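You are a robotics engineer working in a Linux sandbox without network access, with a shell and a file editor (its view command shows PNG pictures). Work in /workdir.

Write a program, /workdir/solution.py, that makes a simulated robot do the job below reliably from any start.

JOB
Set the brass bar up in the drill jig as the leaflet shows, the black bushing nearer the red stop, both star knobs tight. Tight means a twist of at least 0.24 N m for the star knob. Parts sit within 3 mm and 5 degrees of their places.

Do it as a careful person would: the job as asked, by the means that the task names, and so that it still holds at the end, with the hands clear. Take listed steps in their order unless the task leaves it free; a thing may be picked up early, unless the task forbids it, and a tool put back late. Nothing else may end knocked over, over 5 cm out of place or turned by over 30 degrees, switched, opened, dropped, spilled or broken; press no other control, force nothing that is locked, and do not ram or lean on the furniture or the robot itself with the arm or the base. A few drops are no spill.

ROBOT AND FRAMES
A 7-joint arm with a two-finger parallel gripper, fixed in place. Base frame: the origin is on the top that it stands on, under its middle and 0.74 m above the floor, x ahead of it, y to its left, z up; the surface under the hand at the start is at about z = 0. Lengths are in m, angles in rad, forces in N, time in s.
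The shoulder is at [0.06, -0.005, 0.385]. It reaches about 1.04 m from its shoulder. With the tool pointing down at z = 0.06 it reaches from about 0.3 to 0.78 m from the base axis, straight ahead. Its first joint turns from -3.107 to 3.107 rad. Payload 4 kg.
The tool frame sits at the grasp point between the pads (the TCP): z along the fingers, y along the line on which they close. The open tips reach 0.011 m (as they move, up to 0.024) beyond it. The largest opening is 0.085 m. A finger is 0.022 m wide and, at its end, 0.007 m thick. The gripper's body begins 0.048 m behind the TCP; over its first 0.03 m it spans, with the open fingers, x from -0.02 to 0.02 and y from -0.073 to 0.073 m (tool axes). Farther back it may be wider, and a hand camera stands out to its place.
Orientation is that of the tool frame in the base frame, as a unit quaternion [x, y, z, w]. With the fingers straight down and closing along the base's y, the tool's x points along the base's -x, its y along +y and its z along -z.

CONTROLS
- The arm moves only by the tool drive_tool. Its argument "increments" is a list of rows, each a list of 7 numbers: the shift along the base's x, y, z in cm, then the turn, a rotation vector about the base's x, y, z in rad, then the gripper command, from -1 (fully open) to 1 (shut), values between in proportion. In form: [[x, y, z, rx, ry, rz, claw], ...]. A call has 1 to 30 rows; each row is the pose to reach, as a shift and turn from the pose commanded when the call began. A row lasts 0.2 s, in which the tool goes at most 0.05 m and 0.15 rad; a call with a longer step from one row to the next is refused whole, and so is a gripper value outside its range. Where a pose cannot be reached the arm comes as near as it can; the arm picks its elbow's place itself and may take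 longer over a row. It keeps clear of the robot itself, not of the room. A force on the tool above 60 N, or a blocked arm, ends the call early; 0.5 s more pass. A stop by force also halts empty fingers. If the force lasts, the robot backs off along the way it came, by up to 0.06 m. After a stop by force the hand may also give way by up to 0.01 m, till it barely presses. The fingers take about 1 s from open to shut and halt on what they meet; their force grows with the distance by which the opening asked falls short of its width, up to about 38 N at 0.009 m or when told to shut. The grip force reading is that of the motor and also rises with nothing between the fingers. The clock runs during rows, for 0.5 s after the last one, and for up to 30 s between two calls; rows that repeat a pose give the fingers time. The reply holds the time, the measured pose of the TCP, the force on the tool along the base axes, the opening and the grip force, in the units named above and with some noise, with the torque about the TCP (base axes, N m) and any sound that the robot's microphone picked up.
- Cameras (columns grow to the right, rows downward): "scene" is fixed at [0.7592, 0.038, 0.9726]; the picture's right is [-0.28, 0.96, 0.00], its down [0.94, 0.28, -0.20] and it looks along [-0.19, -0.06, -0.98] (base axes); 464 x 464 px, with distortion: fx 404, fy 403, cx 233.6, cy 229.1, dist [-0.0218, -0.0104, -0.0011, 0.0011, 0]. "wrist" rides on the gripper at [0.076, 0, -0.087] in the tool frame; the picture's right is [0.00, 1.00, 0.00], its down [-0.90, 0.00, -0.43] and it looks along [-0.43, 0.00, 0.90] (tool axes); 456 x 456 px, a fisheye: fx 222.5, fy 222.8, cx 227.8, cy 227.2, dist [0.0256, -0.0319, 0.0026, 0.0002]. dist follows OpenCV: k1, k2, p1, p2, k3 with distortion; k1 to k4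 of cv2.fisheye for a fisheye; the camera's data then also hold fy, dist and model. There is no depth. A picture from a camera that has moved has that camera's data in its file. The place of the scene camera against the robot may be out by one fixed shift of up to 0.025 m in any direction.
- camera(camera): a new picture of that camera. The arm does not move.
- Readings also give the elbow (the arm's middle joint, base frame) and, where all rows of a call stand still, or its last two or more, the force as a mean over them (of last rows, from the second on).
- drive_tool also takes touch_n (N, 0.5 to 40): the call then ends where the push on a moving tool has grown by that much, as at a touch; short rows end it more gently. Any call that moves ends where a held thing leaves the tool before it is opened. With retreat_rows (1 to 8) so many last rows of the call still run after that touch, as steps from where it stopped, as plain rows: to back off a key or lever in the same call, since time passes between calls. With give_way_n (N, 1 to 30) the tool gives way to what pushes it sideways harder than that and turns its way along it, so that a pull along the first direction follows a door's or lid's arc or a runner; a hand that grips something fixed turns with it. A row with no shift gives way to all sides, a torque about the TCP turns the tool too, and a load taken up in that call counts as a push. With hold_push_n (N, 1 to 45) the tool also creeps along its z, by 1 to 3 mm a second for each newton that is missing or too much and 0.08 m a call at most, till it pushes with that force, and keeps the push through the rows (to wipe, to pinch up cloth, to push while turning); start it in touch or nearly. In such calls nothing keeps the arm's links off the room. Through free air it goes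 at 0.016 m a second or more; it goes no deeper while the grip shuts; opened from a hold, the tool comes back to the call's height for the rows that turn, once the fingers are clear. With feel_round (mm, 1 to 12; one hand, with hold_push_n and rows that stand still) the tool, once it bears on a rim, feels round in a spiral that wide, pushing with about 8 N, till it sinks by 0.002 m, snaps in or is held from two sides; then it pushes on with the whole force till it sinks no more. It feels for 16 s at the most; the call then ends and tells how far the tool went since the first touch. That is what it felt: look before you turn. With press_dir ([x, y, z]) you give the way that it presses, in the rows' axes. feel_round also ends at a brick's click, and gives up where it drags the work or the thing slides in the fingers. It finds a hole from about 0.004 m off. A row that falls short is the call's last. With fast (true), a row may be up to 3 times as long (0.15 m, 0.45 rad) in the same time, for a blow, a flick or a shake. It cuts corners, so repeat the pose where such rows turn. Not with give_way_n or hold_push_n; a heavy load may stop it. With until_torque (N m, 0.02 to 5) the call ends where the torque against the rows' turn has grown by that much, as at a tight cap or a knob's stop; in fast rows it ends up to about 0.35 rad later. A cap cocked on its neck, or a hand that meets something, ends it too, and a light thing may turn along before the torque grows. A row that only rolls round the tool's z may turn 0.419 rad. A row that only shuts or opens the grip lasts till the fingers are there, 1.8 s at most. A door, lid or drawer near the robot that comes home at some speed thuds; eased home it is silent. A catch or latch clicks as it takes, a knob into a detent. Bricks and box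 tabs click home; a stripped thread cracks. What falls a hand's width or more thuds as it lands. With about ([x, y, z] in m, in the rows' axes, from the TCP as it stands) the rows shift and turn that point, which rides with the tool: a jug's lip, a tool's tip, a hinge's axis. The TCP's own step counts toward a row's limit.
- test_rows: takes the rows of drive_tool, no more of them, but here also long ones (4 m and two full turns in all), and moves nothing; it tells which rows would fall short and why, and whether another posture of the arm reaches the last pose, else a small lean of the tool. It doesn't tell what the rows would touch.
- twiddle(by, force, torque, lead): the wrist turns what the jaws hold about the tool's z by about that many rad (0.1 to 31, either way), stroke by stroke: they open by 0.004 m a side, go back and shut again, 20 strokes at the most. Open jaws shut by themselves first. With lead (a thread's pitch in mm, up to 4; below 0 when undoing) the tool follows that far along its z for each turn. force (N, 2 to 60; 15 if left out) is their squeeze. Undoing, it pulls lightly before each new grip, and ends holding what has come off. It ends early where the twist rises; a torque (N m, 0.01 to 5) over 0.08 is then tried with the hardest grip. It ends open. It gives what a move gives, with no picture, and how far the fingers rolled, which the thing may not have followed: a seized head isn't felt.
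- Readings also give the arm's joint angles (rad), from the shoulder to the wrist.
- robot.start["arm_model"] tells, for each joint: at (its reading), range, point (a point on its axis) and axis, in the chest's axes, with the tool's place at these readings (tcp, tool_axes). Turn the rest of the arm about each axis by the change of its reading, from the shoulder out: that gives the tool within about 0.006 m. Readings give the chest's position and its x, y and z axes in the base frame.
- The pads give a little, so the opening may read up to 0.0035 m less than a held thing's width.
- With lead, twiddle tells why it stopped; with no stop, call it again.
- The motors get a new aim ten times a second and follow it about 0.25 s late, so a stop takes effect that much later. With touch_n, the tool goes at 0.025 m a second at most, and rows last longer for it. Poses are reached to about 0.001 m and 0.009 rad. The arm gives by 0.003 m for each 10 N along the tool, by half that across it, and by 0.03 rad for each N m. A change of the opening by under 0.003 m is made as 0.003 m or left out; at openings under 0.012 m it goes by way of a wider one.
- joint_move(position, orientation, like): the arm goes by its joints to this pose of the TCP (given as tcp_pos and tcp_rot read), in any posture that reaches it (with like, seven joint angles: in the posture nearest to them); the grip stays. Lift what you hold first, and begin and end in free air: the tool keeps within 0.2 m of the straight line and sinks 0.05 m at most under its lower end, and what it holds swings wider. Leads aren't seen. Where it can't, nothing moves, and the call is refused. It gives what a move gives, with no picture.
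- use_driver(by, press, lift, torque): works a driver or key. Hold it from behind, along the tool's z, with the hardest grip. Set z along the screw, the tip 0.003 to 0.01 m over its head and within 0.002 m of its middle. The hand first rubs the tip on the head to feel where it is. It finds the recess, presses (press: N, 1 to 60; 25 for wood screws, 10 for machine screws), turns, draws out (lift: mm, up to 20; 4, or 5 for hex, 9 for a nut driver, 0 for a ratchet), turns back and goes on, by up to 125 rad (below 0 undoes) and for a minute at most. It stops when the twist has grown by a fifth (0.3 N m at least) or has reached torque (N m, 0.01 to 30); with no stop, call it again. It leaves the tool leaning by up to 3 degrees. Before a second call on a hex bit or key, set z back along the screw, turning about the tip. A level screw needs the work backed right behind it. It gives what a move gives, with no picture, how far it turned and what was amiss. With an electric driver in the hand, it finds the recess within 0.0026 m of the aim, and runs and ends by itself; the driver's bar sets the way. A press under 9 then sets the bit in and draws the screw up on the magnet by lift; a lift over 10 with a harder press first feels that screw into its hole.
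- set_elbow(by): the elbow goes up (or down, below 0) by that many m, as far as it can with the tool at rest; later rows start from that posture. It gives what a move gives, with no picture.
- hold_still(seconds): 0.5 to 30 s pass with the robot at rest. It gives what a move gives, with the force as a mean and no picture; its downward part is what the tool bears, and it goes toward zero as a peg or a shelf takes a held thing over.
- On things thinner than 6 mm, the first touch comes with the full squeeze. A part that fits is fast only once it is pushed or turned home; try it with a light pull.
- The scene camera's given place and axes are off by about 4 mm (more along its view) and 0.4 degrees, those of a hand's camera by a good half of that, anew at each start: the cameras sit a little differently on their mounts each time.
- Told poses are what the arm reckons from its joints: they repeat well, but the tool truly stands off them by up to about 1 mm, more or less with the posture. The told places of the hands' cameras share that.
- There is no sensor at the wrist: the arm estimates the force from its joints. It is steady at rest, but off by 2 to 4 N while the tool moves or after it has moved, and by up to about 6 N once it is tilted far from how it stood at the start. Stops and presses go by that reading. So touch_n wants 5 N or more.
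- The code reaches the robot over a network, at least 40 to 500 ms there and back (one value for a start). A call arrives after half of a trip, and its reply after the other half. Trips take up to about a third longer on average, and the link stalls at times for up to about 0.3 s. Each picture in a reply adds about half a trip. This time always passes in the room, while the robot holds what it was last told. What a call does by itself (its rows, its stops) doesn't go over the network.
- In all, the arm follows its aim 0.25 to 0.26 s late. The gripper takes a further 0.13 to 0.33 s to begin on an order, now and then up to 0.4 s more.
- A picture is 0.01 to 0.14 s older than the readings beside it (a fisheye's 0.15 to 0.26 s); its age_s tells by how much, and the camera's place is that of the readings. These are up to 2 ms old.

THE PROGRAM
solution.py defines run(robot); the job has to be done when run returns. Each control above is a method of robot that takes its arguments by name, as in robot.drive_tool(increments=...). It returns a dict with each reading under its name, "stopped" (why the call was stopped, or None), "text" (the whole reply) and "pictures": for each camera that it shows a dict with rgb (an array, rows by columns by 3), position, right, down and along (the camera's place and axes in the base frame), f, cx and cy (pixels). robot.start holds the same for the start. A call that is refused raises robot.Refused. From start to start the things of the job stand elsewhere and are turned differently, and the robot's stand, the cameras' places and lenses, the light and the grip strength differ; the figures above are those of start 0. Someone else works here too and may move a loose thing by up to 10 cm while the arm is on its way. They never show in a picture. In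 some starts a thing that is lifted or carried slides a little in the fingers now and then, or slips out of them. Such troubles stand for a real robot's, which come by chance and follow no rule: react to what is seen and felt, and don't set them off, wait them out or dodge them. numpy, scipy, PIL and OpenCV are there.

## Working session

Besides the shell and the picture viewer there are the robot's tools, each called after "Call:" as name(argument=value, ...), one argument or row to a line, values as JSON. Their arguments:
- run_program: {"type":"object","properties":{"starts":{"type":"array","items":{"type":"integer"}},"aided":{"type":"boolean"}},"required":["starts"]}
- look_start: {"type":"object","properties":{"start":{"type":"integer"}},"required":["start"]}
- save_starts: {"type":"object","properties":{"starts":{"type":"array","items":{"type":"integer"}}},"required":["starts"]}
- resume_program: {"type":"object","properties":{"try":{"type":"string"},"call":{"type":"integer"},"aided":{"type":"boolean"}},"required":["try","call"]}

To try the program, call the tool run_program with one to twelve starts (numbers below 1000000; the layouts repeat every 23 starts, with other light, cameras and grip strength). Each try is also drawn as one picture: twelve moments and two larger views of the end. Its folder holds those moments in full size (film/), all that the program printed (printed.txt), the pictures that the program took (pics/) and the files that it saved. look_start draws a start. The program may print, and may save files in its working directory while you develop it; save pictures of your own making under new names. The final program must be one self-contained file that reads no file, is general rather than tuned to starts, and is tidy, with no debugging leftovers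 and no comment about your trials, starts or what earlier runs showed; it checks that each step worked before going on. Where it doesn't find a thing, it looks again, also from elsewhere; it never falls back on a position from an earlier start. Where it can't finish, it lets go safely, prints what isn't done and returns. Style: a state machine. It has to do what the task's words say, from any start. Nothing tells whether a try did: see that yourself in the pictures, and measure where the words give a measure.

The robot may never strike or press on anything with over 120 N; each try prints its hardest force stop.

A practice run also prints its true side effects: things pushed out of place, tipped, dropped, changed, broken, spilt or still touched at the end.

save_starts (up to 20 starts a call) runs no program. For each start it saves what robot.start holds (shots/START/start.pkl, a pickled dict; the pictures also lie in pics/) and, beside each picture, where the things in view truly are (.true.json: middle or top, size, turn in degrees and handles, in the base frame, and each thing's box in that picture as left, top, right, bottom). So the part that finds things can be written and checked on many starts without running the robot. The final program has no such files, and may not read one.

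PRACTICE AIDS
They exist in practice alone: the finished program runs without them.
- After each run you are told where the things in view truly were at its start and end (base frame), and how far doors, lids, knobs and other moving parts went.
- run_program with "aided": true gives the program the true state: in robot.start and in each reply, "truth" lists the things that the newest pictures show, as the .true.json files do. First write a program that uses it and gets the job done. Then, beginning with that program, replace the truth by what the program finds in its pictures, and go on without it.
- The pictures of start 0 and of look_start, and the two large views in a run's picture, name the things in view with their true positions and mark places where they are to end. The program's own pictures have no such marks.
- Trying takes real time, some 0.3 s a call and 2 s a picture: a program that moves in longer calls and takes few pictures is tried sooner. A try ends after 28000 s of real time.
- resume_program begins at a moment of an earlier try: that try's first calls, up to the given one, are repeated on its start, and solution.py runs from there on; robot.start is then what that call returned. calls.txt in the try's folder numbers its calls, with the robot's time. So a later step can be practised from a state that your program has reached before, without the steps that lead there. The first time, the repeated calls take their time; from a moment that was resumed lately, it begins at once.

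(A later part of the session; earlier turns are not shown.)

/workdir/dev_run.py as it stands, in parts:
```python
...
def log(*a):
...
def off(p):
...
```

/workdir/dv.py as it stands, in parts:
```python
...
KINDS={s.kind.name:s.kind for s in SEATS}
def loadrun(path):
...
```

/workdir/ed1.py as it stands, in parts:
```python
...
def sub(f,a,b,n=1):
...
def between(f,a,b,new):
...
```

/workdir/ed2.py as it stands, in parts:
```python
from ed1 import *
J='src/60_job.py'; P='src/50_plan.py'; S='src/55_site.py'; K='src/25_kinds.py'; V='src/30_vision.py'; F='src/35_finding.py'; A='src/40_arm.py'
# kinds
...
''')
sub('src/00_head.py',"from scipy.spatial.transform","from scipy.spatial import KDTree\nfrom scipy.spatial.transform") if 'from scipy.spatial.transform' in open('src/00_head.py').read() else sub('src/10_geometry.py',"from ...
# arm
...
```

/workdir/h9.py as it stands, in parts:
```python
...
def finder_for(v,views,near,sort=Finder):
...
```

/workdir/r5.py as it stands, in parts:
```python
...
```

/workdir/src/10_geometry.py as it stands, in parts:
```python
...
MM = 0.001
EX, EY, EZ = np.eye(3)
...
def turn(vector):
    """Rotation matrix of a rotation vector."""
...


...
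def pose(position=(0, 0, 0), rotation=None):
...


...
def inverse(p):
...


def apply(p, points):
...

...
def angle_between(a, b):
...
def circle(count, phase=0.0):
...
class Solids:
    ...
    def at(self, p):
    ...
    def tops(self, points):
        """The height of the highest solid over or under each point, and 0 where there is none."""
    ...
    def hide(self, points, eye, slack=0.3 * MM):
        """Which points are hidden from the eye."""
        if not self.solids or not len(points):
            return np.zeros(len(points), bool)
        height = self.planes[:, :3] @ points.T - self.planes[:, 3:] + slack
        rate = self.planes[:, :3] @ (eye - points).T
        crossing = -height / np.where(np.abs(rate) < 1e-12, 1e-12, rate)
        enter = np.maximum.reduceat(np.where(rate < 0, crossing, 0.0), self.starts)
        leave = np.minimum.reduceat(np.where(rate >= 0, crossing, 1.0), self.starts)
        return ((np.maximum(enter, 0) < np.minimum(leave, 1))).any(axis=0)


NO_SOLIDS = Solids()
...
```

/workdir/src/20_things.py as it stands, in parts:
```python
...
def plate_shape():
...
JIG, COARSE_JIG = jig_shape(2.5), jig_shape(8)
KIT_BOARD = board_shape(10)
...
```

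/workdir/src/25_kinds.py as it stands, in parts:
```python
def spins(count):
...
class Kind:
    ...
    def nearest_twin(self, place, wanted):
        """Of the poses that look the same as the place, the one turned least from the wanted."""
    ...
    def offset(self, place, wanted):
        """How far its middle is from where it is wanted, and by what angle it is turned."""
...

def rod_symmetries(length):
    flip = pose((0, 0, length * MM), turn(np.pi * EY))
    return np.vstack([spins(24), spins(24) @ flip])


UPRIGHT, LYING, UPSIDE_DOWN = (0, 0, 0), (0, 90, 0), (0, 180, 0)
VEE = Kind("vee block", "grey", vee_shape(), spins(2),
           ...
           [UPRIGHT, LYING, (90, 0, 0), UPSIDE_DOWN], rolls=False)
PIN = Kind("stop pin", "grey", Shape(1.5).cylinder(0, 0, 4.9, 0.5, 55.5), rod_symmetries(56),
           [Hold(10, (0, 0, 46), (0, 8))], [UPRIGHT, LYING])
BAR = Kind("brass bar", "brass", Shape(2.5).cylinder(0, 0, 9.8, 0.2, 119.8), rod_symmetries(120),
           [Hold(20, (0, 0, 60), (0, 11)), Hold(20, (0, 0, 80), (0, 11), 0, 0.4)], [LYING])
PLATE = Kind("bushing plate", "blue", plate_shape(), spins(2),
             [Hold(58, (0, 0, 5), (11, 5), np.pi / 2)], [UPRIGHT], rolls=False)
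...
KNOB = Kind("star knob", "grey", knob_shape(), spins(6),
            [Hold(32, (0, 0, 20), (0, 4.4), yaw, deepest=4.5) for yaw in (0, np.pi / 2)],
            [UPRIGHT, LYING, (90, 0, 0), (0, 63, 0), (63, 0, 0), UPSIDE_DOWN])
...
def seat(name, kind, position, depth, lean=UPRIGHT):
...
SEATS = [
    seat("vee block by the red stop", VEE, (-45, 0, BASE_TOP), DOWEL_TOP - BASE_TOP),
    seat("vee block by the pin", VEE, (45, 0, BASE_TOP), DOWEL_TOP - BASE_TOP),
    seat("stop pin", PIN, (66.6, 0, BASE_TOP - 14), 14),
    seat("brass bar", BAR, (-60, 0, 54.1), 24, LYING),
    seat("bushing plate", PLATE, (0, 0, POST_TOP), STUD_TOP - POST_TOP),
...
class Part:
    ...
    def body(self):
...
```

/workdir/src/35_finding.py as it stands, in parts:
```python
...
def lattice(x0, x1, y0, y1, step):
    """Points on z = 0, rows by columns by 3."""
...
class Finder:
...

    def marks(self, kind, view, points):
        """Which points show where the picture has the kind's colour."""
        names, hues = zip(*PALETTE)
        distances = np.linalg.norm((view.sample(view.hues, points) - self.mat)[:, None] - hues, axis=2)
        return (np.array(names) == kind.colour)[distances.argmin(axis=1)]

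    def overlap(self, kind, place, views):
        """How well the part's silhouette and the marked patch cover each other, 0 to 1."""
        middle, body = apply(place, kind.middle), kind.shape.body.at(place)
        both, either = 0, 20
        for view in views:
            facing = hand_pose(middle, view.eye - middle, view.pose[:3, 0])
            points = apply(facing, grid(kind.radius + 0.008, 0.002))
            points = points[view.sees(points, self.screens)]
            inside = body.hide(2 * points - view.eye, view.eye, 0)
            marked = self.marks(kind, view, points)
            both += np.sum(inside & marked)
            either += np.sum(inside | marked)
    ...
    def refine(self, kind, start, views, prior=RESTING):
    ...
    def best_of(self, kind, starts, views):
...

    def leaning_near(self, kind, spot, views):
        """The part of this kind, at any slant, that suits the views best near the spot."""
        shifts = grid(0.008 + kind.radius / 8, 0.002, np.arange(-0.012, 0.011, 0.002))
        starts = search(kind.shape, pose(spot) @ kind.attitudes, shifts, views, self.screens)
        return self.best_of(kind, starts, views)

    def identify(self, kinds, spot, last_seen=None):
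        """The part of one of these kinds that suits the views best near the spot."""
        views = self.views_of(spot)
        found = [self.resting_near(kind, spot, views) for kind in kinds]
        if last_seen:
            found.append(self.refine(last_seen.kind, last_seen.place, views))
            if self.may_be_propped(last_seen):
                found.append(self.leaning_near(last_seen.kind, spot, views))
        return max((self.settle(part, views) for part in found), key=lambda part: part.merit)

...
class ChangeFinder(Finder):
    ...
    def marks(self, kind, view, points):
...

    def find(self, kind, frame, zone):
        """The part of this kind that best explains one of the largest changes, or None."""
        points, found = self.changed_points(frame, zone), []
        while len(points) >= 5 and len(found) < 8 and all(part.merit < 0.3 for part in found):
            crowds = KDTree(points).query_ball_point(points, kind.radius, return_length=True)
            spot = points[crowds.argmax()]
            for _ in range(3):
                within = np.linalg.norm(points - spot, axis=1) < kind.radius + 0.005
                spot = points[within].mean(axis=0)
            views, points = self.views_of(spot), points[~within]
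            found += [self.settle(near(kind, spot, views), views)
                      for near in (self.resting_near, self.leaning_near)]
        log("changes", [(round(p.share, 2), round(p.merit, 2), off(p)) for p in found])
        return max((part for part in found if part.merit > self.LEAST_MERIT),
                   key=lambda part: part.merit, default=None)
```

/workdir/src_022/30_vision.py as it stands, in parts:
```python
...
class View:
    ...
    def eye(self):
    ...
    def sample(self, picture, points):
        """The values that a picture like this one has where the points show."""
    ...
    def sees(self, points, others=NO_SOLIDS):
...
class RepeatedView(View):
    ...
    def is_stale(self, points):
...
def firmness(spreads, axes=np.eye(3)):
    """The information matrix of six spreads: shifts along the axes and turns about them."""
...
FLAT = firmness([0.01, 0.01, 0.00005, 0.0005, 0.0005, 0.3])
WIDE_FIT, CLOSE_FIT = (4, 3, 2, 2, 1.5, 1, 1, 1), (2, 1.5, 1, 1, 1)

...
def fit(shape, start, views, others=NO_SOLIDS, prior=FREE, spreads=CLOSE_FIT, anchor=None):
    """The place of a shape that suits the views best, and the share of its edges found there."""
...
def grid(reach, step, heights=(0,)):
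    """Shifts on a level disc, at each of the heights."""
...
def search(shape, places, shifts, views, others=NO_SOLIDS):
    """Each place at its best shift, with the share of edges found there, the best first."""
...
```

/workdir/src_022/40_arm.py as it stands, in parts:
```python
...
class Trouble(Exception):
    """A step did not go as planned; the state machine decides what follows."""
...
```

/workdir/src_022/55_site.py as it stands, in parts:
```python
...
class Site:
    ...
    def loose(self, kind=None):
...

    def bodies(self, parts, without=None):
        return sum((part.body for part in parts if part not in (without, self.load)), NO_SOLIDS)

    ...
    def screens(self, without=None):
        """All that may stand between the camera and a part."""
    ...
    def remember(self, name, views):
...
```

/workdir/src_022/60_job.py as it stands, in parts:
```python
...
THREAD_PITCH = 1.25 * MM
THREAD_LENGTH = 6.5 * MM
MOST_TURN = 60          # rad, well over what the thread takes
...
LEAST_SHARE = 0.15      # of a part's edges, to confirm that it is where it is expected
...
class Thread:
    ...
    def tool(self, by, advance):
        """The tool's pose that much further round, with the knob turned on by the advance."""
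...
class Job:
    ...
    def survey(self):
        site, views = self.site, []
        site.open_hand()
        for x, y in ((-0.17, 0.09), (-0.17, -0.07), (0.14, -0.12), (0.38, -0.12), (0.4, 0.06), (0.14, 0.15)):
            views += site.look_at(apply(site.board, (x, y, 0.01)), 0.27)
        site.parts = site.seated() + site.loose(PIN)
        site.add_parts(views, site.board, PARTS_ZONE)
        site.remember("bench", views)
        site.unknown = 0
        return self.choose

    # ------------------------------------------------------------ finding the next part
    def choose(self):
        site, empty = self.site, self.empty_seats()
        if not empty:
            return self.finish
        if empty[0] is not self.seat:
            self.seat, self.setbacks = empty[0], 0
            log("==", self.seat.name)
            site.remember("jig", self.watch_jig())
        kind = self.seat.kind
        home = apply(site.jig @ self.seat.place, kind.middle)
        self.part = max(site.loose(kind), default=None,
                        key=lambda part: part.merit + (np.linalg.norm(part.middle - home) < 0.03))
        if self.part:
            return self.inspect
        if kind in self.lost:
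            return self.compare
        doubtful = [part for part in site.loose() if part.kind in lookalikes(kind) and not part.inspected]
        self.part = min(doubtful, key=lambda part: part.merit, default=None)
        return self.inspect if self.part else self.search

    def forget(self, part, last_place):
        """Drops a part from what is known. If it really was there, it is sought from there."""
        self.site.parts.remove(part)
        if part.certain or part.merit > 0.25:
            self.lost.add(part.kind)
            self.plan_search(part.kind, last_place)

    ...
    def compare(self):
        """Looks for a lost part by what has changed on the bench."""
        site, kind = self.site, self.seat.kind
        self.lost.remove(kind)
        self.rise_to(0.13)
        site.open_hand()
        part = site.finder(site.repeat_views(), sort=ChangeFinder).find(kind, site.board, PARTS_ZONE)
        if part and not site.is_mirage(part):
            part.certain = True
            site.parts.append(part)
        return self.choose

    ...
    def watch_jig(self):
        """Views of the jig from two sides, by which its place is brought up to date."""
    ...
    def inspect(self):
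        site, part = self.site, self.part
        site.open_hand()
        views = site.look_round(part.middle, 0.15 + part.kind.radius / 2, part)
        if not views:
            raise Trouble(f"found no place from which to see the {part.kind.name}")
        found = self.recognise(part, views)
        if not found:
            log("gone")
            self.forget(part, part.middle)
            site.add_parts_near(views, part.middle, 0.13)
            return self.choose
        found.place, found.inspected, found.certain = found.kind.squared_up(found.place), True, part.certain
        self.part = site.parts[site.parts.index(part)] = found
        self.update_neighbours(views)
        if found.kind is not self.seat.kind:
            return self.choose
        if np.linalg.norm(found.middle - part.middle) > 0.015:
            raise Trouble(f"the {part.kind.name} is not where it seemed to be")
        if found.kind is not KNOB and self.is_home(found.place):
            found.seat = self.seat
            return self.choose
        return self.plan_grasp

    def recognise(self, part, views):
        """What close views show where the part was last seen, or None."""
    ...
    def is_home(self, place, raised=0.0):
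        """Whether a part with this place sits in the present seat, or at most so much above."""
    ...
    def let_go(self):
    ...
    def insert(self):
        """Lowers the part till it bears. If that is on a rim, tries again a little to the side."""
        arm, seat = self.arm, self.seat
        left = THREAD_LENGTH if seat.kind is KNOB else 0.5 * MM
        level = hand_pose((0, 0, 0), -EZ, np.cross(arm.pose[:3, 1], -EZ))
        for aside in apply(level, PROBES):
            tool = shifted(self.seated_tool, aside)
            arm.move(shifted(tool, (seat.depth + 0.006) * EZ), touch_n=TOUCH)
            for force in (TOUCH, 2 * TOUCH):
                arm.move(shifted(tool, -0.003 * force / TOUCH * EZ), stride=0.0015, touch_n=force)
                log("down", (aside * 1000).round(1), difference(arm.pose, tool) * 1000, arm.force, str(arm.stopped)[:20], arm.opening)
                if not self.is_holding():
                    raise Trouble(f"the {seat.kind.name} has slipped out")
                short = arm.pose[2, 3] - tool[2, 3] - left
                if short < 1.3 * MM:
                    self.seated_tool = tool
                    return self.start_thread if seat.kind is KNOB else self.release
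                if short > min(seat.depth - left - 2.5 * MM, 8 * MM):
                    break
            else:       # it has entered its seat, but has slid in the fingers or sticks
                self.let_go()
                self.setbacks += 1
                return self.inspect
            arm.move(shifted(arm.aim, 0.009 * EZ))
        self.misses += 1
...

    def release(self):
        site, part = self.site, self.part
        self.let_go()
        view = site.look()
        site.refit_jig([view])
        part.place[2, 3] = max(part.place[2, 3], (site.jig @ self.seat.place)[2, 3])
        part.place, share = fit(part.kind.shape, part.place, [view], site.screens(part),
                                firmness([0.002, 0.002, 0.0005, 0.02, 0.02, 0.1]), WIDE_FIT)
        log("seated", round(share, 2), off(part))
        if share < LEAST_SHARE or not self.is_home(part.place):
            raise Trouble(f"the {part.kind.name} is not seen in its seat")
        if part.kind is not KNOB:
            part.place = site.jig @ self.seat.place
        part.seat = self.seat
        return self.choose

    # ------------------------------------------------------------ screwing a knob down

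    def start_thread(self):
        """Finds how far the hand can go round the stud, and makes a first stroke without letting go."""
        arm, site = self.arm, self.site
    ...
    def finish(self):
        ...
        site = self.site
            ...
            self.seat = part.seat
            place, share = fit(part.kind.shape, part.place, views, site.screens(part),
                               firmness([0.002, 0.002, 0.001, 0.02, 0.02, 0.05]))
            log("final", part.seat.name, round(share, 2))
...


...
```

```bash
cd /workdir && export OMP_NUM_THREADS=1 OPENBLAS_NUM_THREADS=1; cat > r8.py <<'E'
from h9 import *
SEATED=firmness([0.002, 0.002, 0.0005, 0.02, 0.02, 0.1])
TILTS=np.array([np.eye(4)]+[pose(rotation=turn(a*ax)) for a in (0.1,0.22) for ax in circle(8)])
def test(V,kind,home):
    f=finder_for(V[0],V,apply(home,kind.middle)); v=V[0]
    P=[Part(KINDS[n],p,seat=s is not None) for n,p,s in v.parts]; P=[p for p in P if not(p.kind is kind and np.linalg.norm(p.middle-apply(home,kind.middle))<0.01)]
    f.floor=KIT_BOARD.body.at(v.board)+JIG.body.at(v.jig)+sum((p.body for p in P if p.seat),NO_SOLIDS); f.screens=f.floor+sum((p.body for p in P if not p.seat),NO_SOLIDS)
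    a=f.refine(kind,home,V,SEATED); m=pose(apply(home,kind.middle))
    b=f.best_of(kind,search(kind.shape,m@TILTS@inverse(m)@home,grid(0.008,0.002,np.arange(0,0.013,0.002)),V,f.screens),V)
    return '%.2f/%.2f (%.1f) alt %.2f/%.2f (%.1f %.0f)'%(a.share,a.merit,kind.offset(a.place,home)[0]*1000,b.share,b.merit,kind.offset(b.place,home)[0]*1000,np.degrees(angle_between(b.place[:3,2],kind.nearest_twin(home,b.place)[:3,2])))
rows=[]
for run in sorted(glob.glob('runs/022_*')):
    d=loadrun(run); W=[v for v in d['views'] if v.state in('choose','finish')]
    for V in zip(W[::2],W[1::2]):
        V=list(V); v=V[0]; S=sorted((s,p) for n,p,s in v.parts if s is not None) if 1 else 0
        k=len(S); r='%-14.14s %s %3d '%(SEATS[k-1].name if k else '-',run[14:],v.call)
        r+=test(V,SEATS[k-1].kind,S[-1][1]) if k else ' '*36
        if k<9: r+=' | next '+test(V,SEATS[k].kind,v.jig@SEATS[k].place)
        rows.append((k,r))
for k,r in sorted(rows): print(r)
E
time python r8.py
```

```text
-              22  50                                      | next 0.06/0.04 (2.6) alt 0.11/0.06 (11.5 11)
-              26  51                                      | next 0.06/0.04 (3.3) alt 0.13/0.08 (10.6 5)
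-              33  52                                      | next 0.05/0.03 (0.5) alt 0.12/0.06 (16.2 7)
-              35  50                                      | next 0.04/0.03 (0.8) alt 0.10/0.05 (15.4 15)
-              36  51                                      | next 0.04/0.03 (0.3) alt 0.11/0.06 (16.6 8)
-              8  51                                      | next 0.07/0.04 (3.4) alt 0.14/0.08 (10.3 12)
vee block by t 22 139 0.47/0.32 (0.8) alt 0.49/0.34 (1.2 1) | next 0.01/0.01 (0.6) alt 0.07/0.04 (16.1 10)
vee block by t 33  87 0.47/0.33 (0.5) alt 0.48/0.33 (0.5 1) | next 0.02/0.01 (2.4) alt 0.08/0.04 (11.6 12)
vee block by t 35  89 0.44/0.30 (0.5) alt 0.44/0.31 (0.5 2) | next 0.01/0.00 (0.5) alt 0.05/0.03 (10.2 2)
vee block by t 36 133 0.44/0.30 (0.4) alt 0.44/0.31 (0.4 1) | next 0.01/0.01 (0.5) alt 0.06/0.04 (15.3 3)
vee block by t 8 130 0.49/0.34 (0.7) alt 0.50/0.34 (0.8 1) | next 0.01/0.01 (0.7) alt 0.06/0.03 (15.3 0)
vee block by t 33 124 0.52/0.28 (0.6) alt 0.52/0.29 (0.7 0) | next 0.04/0.01 (0.2) alt 0.13/0.04 (8.5 5)
vee block by t 35 126 0.46/0.25 (0.4) alt 0.45/0.25 (0.7 0) | next 0.04/0.01 (0.1) alt 0.11/0.04 (7.4 4)
vee block by t 36 233 0.45/0.25 (0.7) alt 0.45/0.25 (0.8 1) | next 0.04/0.01 (0.3) alt 0.13/0.05 (8.4 14)
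vee block by t 8 178 0.47/0.25 (0.6) alt 0.47/0.25 (0.8 1) | next 0.05/0.02 (0.6) alt 0.13/0.05 (7.2 10)
stop pin       33 208 0.25/0.09 (0.3) alt 0.31/0.12 (1.9 3) | next 0.10/0.03 (3.6) alt 0.22/0.06 (5.7 1)
stop pin       35 164 0.22/0.08 (0.7) alt 0.25/0.10 (1.5 2) | next 0.07/0.02 (3.6) alt 0.19/0.05 (5.4 4)
stop pin       36 429 0.23/0.09 (0.1) alt 0.26/0.10 (0.9 2) | next 0.15/0.04 (4.3) alt 0.24/0.06 (5.4 3)
stop pin       8 217 0.33/0.13 (0.8) alt 0.33/0.13 (0.9 1) | next 0.11/0.03 (3.0) alt 0.18/0.04 (7.1 5)
brass bar      33 243 0.50/0.54 (0.2) alt 0.50/0.54 (0.3 0) | next 0.03/0.01 (0.9) alt 0.18/0.05 (6.6 4)
brass bar      35 198 0.40/0.42 (1.0) alt 0.40/0.42 (1.1 0) | next 0.02/0.01 (0.5) alt 0.17/0.04 (7.3 4)
brass bar      36 464 0.46/0.47 (0.6) alt 0.46/0.47 (0.6 0) | next 0.03/0.01 (0.8) alt 0.17/0.04 (8.6 16)
brass bar      8 251 0.49/0.51 (0.4) alt 0.50/0.52 (0.4 0) | next 0.11/0.03 (2.2) alt 0.15/0.04 (7.3 3)
bushing plate  33 315 0.57/0.67 (0.4) alt 0.58/0.67 (0.5 0) | next 0.08/0.02 (1.2) alt 0.13/0.07 (14.1 17)
bushing plate  35 297 0.23/0.25 (0.6) alt 0.58/0.68 (6.9 9) | next 0.10/0.03 (1.5) alt 0.19/0.07 (4.8 12)
bushing plate  36 499 0.51/0.56 (1.0) alt 0.51/0.57 (1.0 0) | next 0.10/0.03 (2.4) alt 0.16/0.06 (15.7 12)
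bushing plate  8 327 0.64/0.75 (0.3) alt 0.64/0.75 (0.3 0) | next 0.11/0.03 (1.6) alt 0.20/0.07 (14.8 8)
black bushing  33 349 0.47/0.38 (0.5) alt 0.49/0.40 (0.6 3) | next 0.07/0.02 (0.4) alt 0.20/0.07 (7.2 18)
black bushing  36 544 0.48/0.38 (0.5) alt 0.50/0.40 (0.8 1) | next 0.05/0.01 (0.8) alt 0.21/0.06 (7.6 17)
black bushing  8 420 0.54/0.45 (0.2) alt 0.56/0.46 (0.3 3) | next 0.06/0.02 (0.5) alt 0.15/0.05 (9.5 10)
gold bushing   33 393 0.42/0.24 (1.1) alt 0.45/0.26 (0.9 3) | next 0.06/0.02 (1.1) alt 0.09/0.03 (6.4 13)
gold bushing   36 581 0.34/0.18 (0.5) alt 0.37/0.20 (0.6 5) | next 0.05/0.02 (1.4) alt 0.10/0.04 (11.3 15)
gold bushing   8 454 0.43/0.26 (0.9) alt 0.49/0.29 (0.9 4) | next 0.05/0.02 (0.9) alt 0.12/0.04 (13.7 16)
first star kno 33 611 0.47/0.47 (0.9) alt 0.49/0.48 (1.3 0) | next 0.02/0.01 (1.4) alt 0.12/0.03 (9.8 15)
first star kno 36 731 0.41/0.40 (1.0) alt 0.44/0.42 (1.3 0) | next 0.01/0.00 (1.0) alt 0.09/0.03 (9.7 14)
first star kno 8 585 0.53/0.52 (0.7) alt 0.53/0.52 (0.9 0) | next 0.04/0.01 (0.6) alt 0.11/0.03 (5.6 8)
second star kn 33 909 0.49/0.46 (0.9) alt 0.52/0.50 (1.2 1)
second star kn 8 717 0.47/0.43 (0.6) alt 0.47/0.44 (0.8 1)
real	1m6.697s
user	1m0.313s
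sys	0m6.318s
```

```bash
cd /workdir && export OMP_NUM_THREADS=1 OPENBLAS_NUM_THREADS=1; cat > e.py <<'E'
from ed1 import *
f='src/25_kinds.py'
between(f,'def rod_symmetries','UPRIGHT, LYING, UPS','''def either_way_up(turns, height):
    return np.vstack([turns, turns @ pose((0, 0, height * MM), turn(np.pi * EY))])


''')
sub(f,'rod_symmetries(56)','either_way_up(spins(24), 56)')
sub(f,'rod_symmetries(120)','either_way_up(spins(24), 120)')
sub(f,'plate_shape(), spins(2),','plate_shape(), either_way_up(spins(2), 10),')
f='src/35_finding.py'
between(f,'    def leaning_near','    def identify','''    def leaning_near(self, kind, spot, views):
        """The part of this kind, at any slant, that suits the views best near the spot."""
        shifts = grid(0.008 + kind.radius / 8, 0.0025, np.arange(-0.012, 0.01, 0.003))
        starts = search(kind.shape, pose(spot) @ kind.attitudes, shifts, views, self.screens)
        return self.best_of(kind, starts, views)

    def cocked_near(self, kind, place, views):
        """The part that suits the views best a little above that place, perhaps aslant."""
        leans = np.vstack([np.zeros(3), 0.1 * circle(8), 0.22 * circle(8)])
        places = [pose(apply(place, kind.middle), turn(lean) @ place[:3, :3]) @ pose(-kind.middle)
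                  for lean in leans]
        shifts = grid(0.008, 0.002, np.arange(0, 0.013, 0.002))
        return self.best_of(kind, search(kind.shape, places, shifts, views, self.screens), views)

''')
between(f,'''    def marks(self, kind, view, points):
        return (view.sample(view.changed''','    def find(self','''    def marks(self, kind, view, points):
        """Where a part has been moved knowingly, the change has to be of the kind's colour."""
        return ((view.sample(view.changed, points) > 0)
                & (~view.is_stale(points) | super().marks(kind, view, points)))

    def changed_points(self, kind, frame, zone):
        """The points in space that show as changed from nearly every side that they are seen from."""
        layer = apply(frame, lattice(*zone, self.CELL).reshape(-1, 3))
        points = np.vstack([layer + height * EZ for height in np.arange(self.CELL, 0.12, self.CELL)])
        points = points[sum(view.sample(view.changed, points) for view in self.views) >= 2]
        ayes = noes = 0
        for view in self.views:
            seen, marked = view.sees(points, self.screens), self.marks(kind, view, points)
            ayes, noes = ayes + (seen & marked), noes + (seen & ~marked & ~view.is_stale(points))
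        return points[(ayes >= 2) & (ayes > 2.4 * noes)]

''')
sub(f,'self.changed_points(frame, zone)','self.changed_points(kind, frame, zone)')
sub(f,'log("changes", [(round(p.share, 2), round(p.merit, 2), off(p)) for p in found])','log("changes", ["%.2f %.2f %s" % (p.share, p.merit, off(p)) for p in found])')
f='src/60_job.py'
sub(f,'THREAD_LENGTH = 6.5 * MM','THREAD_LENGTH = 7.5 * MM')
sub(f,'''        site.remember("bench", views)
        site.unknown = 0
''','''        site.remember("bench", views)
        site.unknown = 0
        site.remember("jig", self.watch_jig())
''')
between(f,'''            site.remember("jig", self.watch_jig())
        kind = self.seat.kind''','        doubtful = [','''        if self.lost:
            return self.compare
        kind = self.seat.kind
        self.part = max(site.loose(kind), default=None, key=lambda part: (site.is_on_jig(part), part.merit))
        if self.part:
            return self.inspect
''')
sub(f,'if part.certain or part.merit > 0.25:','if part.certain or part.inspected or part.merit > 0.25:')
sub(f,'''        site, kind = self.site, self.seat.kind
        self.lost.remove(kind)
''','''        site, kind = self.site, self.lost.pop()
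''')
sub(f,'''        if not views:
            raise Trouble(f"found no place from which to see the {part.kind.name}")
        found = self.recognise(part, views)
''','''        if not views:
            self.forget(part, part.middle)
            raise Trouble(f"found no place from which to see the {part.kind.name}")
        found = self.recognise(part, views)
''')
sub(f,'''            found.seat = self.seat
            return self.choose
''','''            return self.check_seat
''')
sub(f,'''        left = THREAD_LENGTH if seat.kind is KNOB else 0.5 * MM
''','''        slack = 1.8 * MM + (THREAD_LENGTH + MM) * (seat.kind is KNOB)
''')
sub(f,'''                short = arm.pose[2, 3] - tool[2, 3] - left
                if short < 1.3 * MM:''','''                short = arm.pose[2, 3] - tool[2, 3]
                if short < slack:''')
sub(f,'if short > min(seat.depth - left - 2.5 * MM, 8 * MM):','if short > min(seat.depth - 2.5 * MM, 8.5 * MM):')
between(f,'    def release(self):','    # ------------------------------------------------------------ screwing','''    def release(self):
        self.let_go()
        return self.check_seat

    def check_seat(self):
        """Makes sure from two sides that the part sits in its seat, and does not just lie on it."""
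        site, part, views = self.site, self.part, self.watch_jig()
        finder, home = site.finder(views, part), site.jig @ self.seat.place
        start = pose(home[:3, 3], part.place[:3, :3]) if part.kind is KNOB else home
        seated = finder.refine(part.kind, start, views, SEATED)
        cocked = finder.cocked_near(part.kind, start, views)
        log("seated", round(seated.share, 2), round(cocked.share, 2), off(seated))
        if seated.share < max(LEAST_SHARE, 0.7 * cocked.share) or not self.is_home(seated.place):
            part.place = cocked.place
            raise Trouble(f"the {part.kind.name} is not seen in its seat")
        part.place, part.seat = seated.place if part.kind is KNOB else home, self.seat
        site.remember("jig", views)
        return self.choose

''')
sub(f,'''            place, share = fit(part.kind.shape, part.place, views, site.screens(part),
                               firmness([0.002, 0.002, 0.001, 0.02, 0.02, 0.05]))''','''            place, share = fit(part.kind.shape, part.place, views, site.screens(part), SEATED)''')
sub('src/30_vision.py','WIDE_FIT, CLOSE_FIT =','SEATED = firmness([0.002, 0.002, 0.0005, 0.02, 0.02, 0.1])\nWIDE_FIT, CLOSE_FIT =')
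sub('src/55_site.py','    def bodies(self','''    def is_on_jig(self, part):
        return JIG.body.at(self.jig).tops(apply(part.place, part.kind.skin)).any()

    def bodies(self''')
E
python e.py; time timeout 560 python r5.py runs/022_start{33,35,36} | cut -c1-260
```

```text
022_start33 152 stop pin changes ['0.43 0.35 10.7', '0.42 0.34 10.7']
022_start33 285 bushing plate changes ['0.57 0.62 0.7', '0.58 0.62 0.7']
022_start33 617 star knob changes ['0.48 0.32 0.5', '0.48 0.32 0.5']
022_start33 756 star knob changes ['0.42 0.29 1.3', '0.43 0.30 1.1', '0.00 0.00 171.6', '0.00 0.00 169.3', '0.23 0.14 23.3', '0.05 0.03 25.3', '0.01 0.00 179.0', '0.00 0.00 182.9']
022_start35 223 bushing plate changes ['0.25 0.23 15.4', '0.53 0.55 1.0']
022_start35 322 black drill bushing changes ['0.43 0.32 1.1', '0.44 0.32 1.1']
022_start35 367 black drill bushing changes ['0.11 0.05 127.4', '0.14 0.07 122.3', '0.13 0.06 168.1', '0.12 0.06 166.4', '0.34 0.27 1.1', '0.34 0.27 1.1', '0.12 0.06 115.5', '0.15 0.08 130.5']
022_start35 415 black drill bushing changes ['0.24 0.13 3.8', '0.16 0.09 10.8', '0.17 0.08 33.8', '0.12 0.06 29.1', '0.12 0.05 40.0', '0.10 0.05 42.3', '0.16 0.09 8.9', '0.18 0.10 12.1']
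022_start36 79 vee block changes ['0.38 0.30 1.8', '0.38 0.30 1.8']
022_start36 263 stop pin changes ['0.04 0.01 246.3', '0.05 0.01 250.8', '0.44 0.44 0.9', '0.44 0.44 0.9']
022_start36 333 stop pin changes ['0.25 0.08 300.4', '0.23 0.08 300.4', '0.41 0.30 3.0', '0.35 0.28 2.8']
022_start36 737 star knob changes ['0.03 0.02 219.9', '0.08 0.04 206.6', '0.06 0.04 199.4', '0.08 0.05 178.3', '0.36 0.28 1.0', '0.36 0.28 1.3', '0.21 0.12 69.2', '0.20 0.13 50.3']
real	7m10.025s
user	4m10.098s
sys	2m59.714s
```

```bash
cd /workdir && export OMP_NUM_THREADS=1 OPENBLAS_NUM_THREADS=1; cat > e.py <<'E'
from ed1 import *
sub('src/10_geometry.py','''            return np.zeros(len(points), bool)
''','''            return np.zeros(len(points), bool)
        if len(points) > 600:
            return np.concatenate([self.hide(some, eye, slack)
                                   for some in np.array_split(points, len(points) // 300)])
''')
E
python e.py; time timeout 560 python r5.py runs/022_start36 | cut -c1-260; sh mk.sh "dev_run.py dev_drop.py"
```

```text
022_start36 79 vee block changes ['0.38 0.30 1.8', '0.38 0.30 1.8']
022_start36 263 stop pin changes ['0.04 0.01 246.3', '0.05 0.01 250.8', '0.44 0.44 0.9', '0.44 0.44 0.9']
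022_start36 333 stop pin changes ['0.25 0.08 300.4', '0.23 0.08 300.4', '0.41 0.30 3.0', '0.35 0.28 2.8']
022_start36 737 star knob changes ['0.03 0.02 219.9', '0.08 0.04 206.6', '0.06 0.04 199.4', '0.08 0.05 178.3', '0.36 0.28 1.0', '0.36 0.28 1.3', '0.21 0.12 69.2', '0.20 0.13 50.3']
2237 solution.py
real	1m2.960s
user	0m59.232s
sys	0m3.719s
```

Call:
run_program(
  starts=[26,35,45,38,40,41],
  aided=true,
)

```text
start 26: the program ran to its end; ended at 1726 s after 707 calls; force stops 0; side effects: none; picture: runs/023_start26/film.png
truly, at the start (base frame, m): vee block middle [0.409, 0.118, 0.021], turned 5.0 degrees; vee block middle [0.307, 0.123, 0.021], turned -111.0 degrees; stop pin middle [0.26, 0.675, 0.034], turned 90.0 degrees; brass bar middle [0.225, 0.47, 0.016], turned -51.0 degrees; bushing plate middle [0.439, 0.477, 0.01], turned 142.0 degrees; black drill bushing middle [0.323, 0.613, 0.017], turned 6.0 degrees; gold drill bushing middle [0.519, 0.624, 0.011], turned -126.0 degrees; star knob middle [0.337, 0.536, 0.019], turned 102.0 degrees; star knob middle [0.467, 0.594, 0.013], turned -27.0 degrees; jig base middle [0.343, 0.28, 0.045], turned 90.0 degrees; jig kit board middle [0.3, 0.41, 0.011], turned 90.0 degrees
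truly, at the end (base frame, m): vee block middle [0.343, 0.325, 0.041], turned 89.0 degrees; vee block middle [0.343, 0.235, 0.041], turned 90.0 degrees; stop pin middle [0.343, 0.347, 0.04], turned 15.0 degrees; brass bar middle [0.343, 0.281, 0.054], turned -90.0 degrees; bushing plate middle [0.342, 0.28, 0.07], turned 91.0 degrees; black drill bushing middle [0.523, 0.18, 0.011], turned 71.0 degrees; gold drill bushing middle [0.519, 0.624, 0.011], turned -126.0 degrees; star knob middle [0.338, 0.537, 0.019], turned 103.0 degrees; star knob middle [0.467, 0.594, 0.013], turned -27.0 degrees; jig base middle [0.343, 0.28, 0.045], turned 90.0 degrees; jig kit board middle [0.3, 0.41, 0.011], turned 90.0 degrees
truly, parts that move: mower starter handle slides from 0 (shut) to 450 (open) mm: -0 at the start, -0 to -0 on the way, -0 at the end
carry: injected drop of the vee block
pick: the brass bar is not seen where it was
carry: injected drop of the bushing plate
carry: injected drop of the black drill bushing
carry: a move was stopped: the held thing left the tool; the commanded pose is now the measured one
carry: injected drop of the black drill bushing
set_down: the black drill bushing did not get down to the bench
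carry: a move was stopped: the held thing left the tool; the commanded pose is now the measured one
Not done: the black bushing is not in place.
Not done: the gold bushing is not in place.
Not done: the first star knob is not in place.
Not done: the second star knob is not in place.
706|1726 give_up: END ['black bushing', 'gold bushing', 'first star knob', 'second star knob'] cpu 341

start 35: the program ran to its end; ended at 1896 s after 798 calls; force stops 0; side effects: none; picture: runs/023_start35/film.png
truly, at the start (base frame, m): vee block middle [0.059, -0.264, 0.015], turned 70.0 degrees; vee block middle [0.114, -0.322, 0.021], turned 93.0 degrees; stop pin middle [0.675, -0.26, 0.034], turned 0.0 degrees; brass bar middle [0.517, -0.119, 0.01], turned 28.0 degrees; bushing plate middle [0.459, -0.422, 0.011], turned -59.0 degrees; black drill bushing middle [0.657, -0.408, 0.017], turned 67.0 degrees; gold drill bushing middle [0.626, -0.357, 0.017], turned -98.0 degrees; star knob middle [0.565, -0.405, 0.019], turned 150.0 degrees; star knob middle [0.573, -0.286, 0.019], turned 27.0 degrees; jig kit board middle [0.41, -0.3, 0.011], turned 0.0 degrees; jig base middle [0.28, -0.343, 0.045], turned 0.0 degrees; drill jig leaflet middle [0.408, 0.01, 0.133], turned 1.0 degrees
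truly, at the end (base frame, m): vee block middle [0.235, -0.343, 0.041], turned 0.0 degrees; vee block middle [0.325, -0.343, 0.041], turned 0.0 degrees; stop pin middle [0.346, -0.343, 0.04], turned 25.0 degrees; brass bar middle [0.281, -0.343, 0.054], turned 0.0 degrees; bushing plate middle [0.279, -0.343, 0.07], turned -180.0 degrees; black drill bushing middle [0.264, -0.343, 0.076], turned -8.0 degrees; gold drill bushing middle [0.295, -0.343, 0.076], turned -39.0 degrees; star knob middle [0.28, -0.381, 0.088], turned -88.0 degrees; star knob middle [0.28, -0.305, 0.088], turned -143.0 degrees; jig base middle [0.28, -0.343, 0.045], turned 0.0 degrees; jig kit board middle [0.41, -0.3, 0.011], turned 0.0 degrees; drill jig leaflet middle [0.408, 0.01, 0.133], turned 1.0 degrees
truly, parts that move: mower starter handle slides from 0 (shut) to 450 (open) mm: -0 at the start, -0 to -0 on the way, -0 at the end
carry: injected drop of the stop pin
carry: injected drop of the star knob
There is no room to take the star knob.
carry: injected drop of the star knob
797|1896 finish: END [] cpu 271

start 45: the program ran to its end; ended at 743 s after 275 calls; force stops 0; side effects: none; picture: runs/023_start45/film.png
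truly, at the start (base frame, m): vee block middle [0.26, -0.127, 0.018], turned 50.0 degrees; vee block middle [0.167, -0.099, 0.015], turned 25.0 degrees; stop pin middle [0.626, 0.329, 0.034], turned 45.0 degrees; brass bar middle [0.307, 0.125, 0.016], turned -62.0 degrees; bushing plate middle [0.559, 0.032, 0.011], turned -129.0 degrees; black drill bushing middle [0.806, 0.149, 0.011], turned -168.0 degrees; gold drill bushing middle [0.612, 0.159, 0.017], turned -177.0 degrees; star knob middle [0.664, 0.087, 0.016], turned 38.0 degrees; star knob middle [0.738, 0.146, 0.013], turned 173.0 degrees; jig base middle [0.405, -0.009, 0.045], turned 45.0 degrees; jig kit board middle [0.467, 0.113, 0.011], turned 45.0 degrees
truly, at the end (base frame, m): vee block middle [0.337, -0.131, 0.021], turned 82.0 degrees; vee block middle [0.374, -0.041, 0.041], turned 44.0 degrees; stop pin middle [0.626, 0.329, 0.034], turned 45.0 degrees; brass bar middle [0.307, 0.125, 0.016], turned -62.0 degrees; bushing plate middle [0.559, 0.032, 0.011], turned -129.0 degrees; black drill bushing middle [0.806, 0.149, 0.011], turned -168.0 degrees; gold drill bushing middle [0.612, 0.159, 0.017], turned -177.0 degrees; star knob middle [0.664, 0.087, 0.016], turned 38.0 degrees; star knob middle [0.738, 0.146, 0.013], turned 173.0 degrees; jig base middle [0.405, -0.009, 0.045], turned 45.0 degrees; jig kit board middle [0.467, 0.113, 0.011], turned 45.0 degrees
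carry: injected drop of the vee block
carry: a move was stopped: the held thing left the tool; the commanded pose is now the measured one
pick: the vee block is not seen where it was
There is no room to take the vee block.
There is no room to take the vee block.
There is no room to take the vee block.
There is no room to take the vee block.
There is no room to take the vee block.
There is no room to take the vee block.
Not done: the vee block by the pin is not in place.
Not done: the stop pin is not in place.
Not done: the brass bar is not in place.
Not done: the bushing plate is not in place.
Not done: the black bushing is not in place.
Not done: the gold bushing is not in place.
Not done: the first star knob is not in place.
Not done: the second star knob is not in place.
275|743 give_up: END ['vee block by the pin', 'stop pin', 'brass bar', 'bushing plate', 'black bushing', 'gold bushing', 'first star knob', 'second star knob'] cpu 237

start 38: the program ran to its end; ended at 2323 s after 926 calls; force stops 0; side effects: none; picture: runs/023_start38/film.png
truly, at the start (base frame, m): vee block middle [0.309, -0.167, 0.019], turned -19.0 degrees; vee block middle [0.395, -0.185, 0.021], turned 1.0 degrees; stop pin middle [0.661, 0.293, 0.034], turned 45.0 degrees; brass bar middle [0.499, 0.181, 0.016], turned -136.0 degrees; bushing plate middle [0.588, 0.07, 0.011], turned -79.0 degrees; black drill bushing middle [0.752, 0.303, 0.011], turned 38.0 degrees; gold drill bushing middle [0.616, 0.163, 0.017], turned -63.0 degrees; star knob middle [0.823, 0.207, 0.013], turned -26.0 degrees; star knob middle [0.786, 0.034, 0.013], turned -133.0 degrees; jig base middle [0.441, -0.045, 0.045], turned 45.0 degrees; jig kit board middle [0.502,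 0.078, 0.011], turned 45.0 degrees
truly, at the end (base frame, m): vee block middle [0.472, -0.013, 0.041], turned 45.0 degrees; vee block middle [0.409, -0.077, 0.041], turned 45.0 degrees; stop pin middle [0.488, 0.002, 0.04], turned -46.0 degrees; brass bar middle [0.499, 0.181, 0.016], turned -136.0 degrees; bushing plate middle [0.588, 0.07, 0.011], turned -79.0 degrees; black drill bushing middle [0.752, 0.303, 0.011], turned 38.0 degrees; gold drill bushing middle [0.616, 0.163, 0.017], turned -63.0 degrees; star knob middle [0.802, 0.26, 0.013], turned -26.0 degrees; star knob middle [0.786, 0.034, 0.013], turned -133.0 degrees; jig base middle [0.441, -0.045, 0.045], turned 45.0 degrees
truly, parts that move: mower starter handle slides from 0 (shut) to 450 (open) mm: -0 at the start, -0 to -0 on the way, -0 at the end; mower bail turns from 0 (shut) to 36 (open) degrees: -0 at the start, -0 to -0 on the way, -0 at the end
carry: injected drop of the vee block
carry: injected drop of the stop pin
inspect: found no place from which to see the star knob
There is no room to take the stop pin.
pick: the fingers did not close on the stop pin
pick: the stop pin is not seen where it was
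The stop pin is nowhere to be seen.
Not done: the stop pin is not in place.
Not done: the brass bar is not in place.
Not done: the bushing plate is not in place.
Not done: the black bushing is not in place.
Not done: the gold bushing is not in place.
Not done: the first star knob is not in place.
Not done: the second star knob is not in place.
926|2323 give_up: END ['stop pin', 'brass bar', 'bushing plate', 'black bushing', 'gold bushing', 'first star knob', 'second star knob'] cpu 928

start 40: the program ran to its end; ended at 951 s after 438 calls; force stops 0; side effects: none; picture: runs/023_start40/film.png
truly, at the start (base frame, m): vee block middle [0.344, -0.185, 0.021], turned -132.0 degrees; vee block middle [0.27, -0.089, 0.021], turned 158.0 degrees; stop pin middle [0.626, 0.329, 0.034], turned 45.0 degrees; brass bar middle [0.339, 0.05, 0.016], turned -140.0 degrees; bushing plate middle [0.64, 0.084, 0.01], turned -156.0 degrees; black drill bushing middle [0.691, 0.215, 0.017], turned -69.0 degrees; gold drill bushing middle [0.689, 0.311, 0.017], turned -34.0 degrees; star knob middle [0.619, 0.2, 0.019], turned -173.0 degrees; star knob middle [0.799, 0.113, 0.013], turned 134.0 degrees; jig base middle [0.405, -0.009, 0.045], turned 45.0 degrees; jig kit board middle [0.467, 0.113, 0.011], turned 45.0 degrees
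truly, at the end (base frame, m): vee block middle [0.373, -0.04, 0.041], turned -135.0 degrees; vee block middle [0.437, 0.023, 0.041], turned -135.0 degrees; stop pin middle [0.59, 0.19, 0.034], turned -5.0 degrees; brass bar middle [0.339, 0.05, 0.016], turned -140.0 degrees; bushing plate middle [0.64, 0.084, 0.01], turned -156.0 degrees; black drill bushing middle [0.691, 0.215, 0.017], turned -69.0 degrees; gold drill bushing middle [0.689, 0.311, 0.017], turned -34.0 degrees; star knob middle [0.619, 0.2, 0.019], turned -173.0 degrees; star knob middle [0.799, 0.113, 0.013], turned 134.0 degrees
carry: injected drop of the stop pin
pick: the stop pin is not seen where it was
The stop pin is nowhere to be seen.
Not done: the stop pin is not in place.
Not done: the brass bar is not in place.
Not done: the bushing plate is not in place.
Not done: the black bushing is not in place.
Not done: the gold bushing is not in place.
Not done: the first star knob is not in place.
Not done: the second star knob is not in place.
437|951 give_up: END ['stop pin', 'brass bar', 'bushing plate', 'black bushing', 'gold bushing', 'first star knob', 'second star knob'] cpu 334

start 41: the program ran to its end; ended at 1879 s after 903 calls; force stops 0; side effects: none; picture: runs/023_start41/film.png
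truly, at the start (base frame, m): vee block middle [0.114, -0.284, 0.021], turned -5.0 degrees; vee block middle [0.026, -0.272, 0.015], turned 65.0 degrees; stop pin middle [0.675, -0.26, 0.034], turned 0.0 degrees; brass bar middle [0.335, -0.196, 0.016], turned 107.0 degrees; bushing plate middle [0.485, -0.391, 0.011], turned -171.0 degrees; black drill bushing middle [0.708, -0.41, 0.017], turned 155.0 degrees; gold drill bushing middle [0.64, -0.537, 0.011], turned -90.0 degrees; star knob middle [0.616, -0.362, 0.019], turned -116.0 degrees; star knob middle [0.559, -0.492, 0.013], turned 88.0 degrees; drill jig leaflet middle [0.429, -0.014, 0.133], turned -3.0 degrees; jig kit board middle [0.41, -0.3, 0.011], turned 0.0 degrees; jig base middle [0.28, -0.343, 0.045], turned 0.0 degrees
truly, at the end (base frame, m): vee block middle [0.234, -0.344, 0.041], turned 0.0 degrees; vee block middle [0.324, -0.344, 0.041], turned 0.0 degrees; stop pin middle [0.346, -0.344, 0.04], turned -158.0 degrees; brass bar middle [0.278, -0.344, 0.054], turned 0.0 degrees; bushing plate middle [0.279, -0.344, 0.07], turned -179.0 degrees; black drill bushing middle [0.265, -0.344, 0.076], turned 94.0 degrees; gold drill bushing middle [0.294, -0.344, 0.076], turned 146.0 degrees; star knob middle [0.279, -0.306, 0.088], turned 155.0 degrees; star knob middle [0.279, -0.382, 0.088], turned 74.0 degrees; jig base middle [0.279, -0.344, 0.045], turned 0.0 degrees; jig kit board middle [0.409, -0.301, 0.011], turned 0.0 degrees; drill jig leaflet middle [0.429, -0.014, 0.133], turned -3.0 degrees
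truly, parts that move: mower starter handle slides from 0 (shut) to 450 (open) mm: -0 at the start, -0 to -0 on the way, -0 at the end
carry: injected drop of the vee block
inspect: the black drill bushing is not where it seemed to be
There is no room to take the vee block.
carry: a move was stopped: the held thing left the tool; the commanded pose is now the measured one
carry: injected drop of the bushing plate
There is no room to take the bushing plate.
carry: a move was stopped: the held thing left the tool; the commanded pose is now the measured one
lift: a move was stopped: stopped in row 5: the held thing left the tool; the commanded pose is now the measured one
lift: a move was stopped: stopped in row 6: the held thing left the tool; the commanded pose is now the measured one
carry: injected drop of the star knob
903|1879 finish: END [] cpu 386
```

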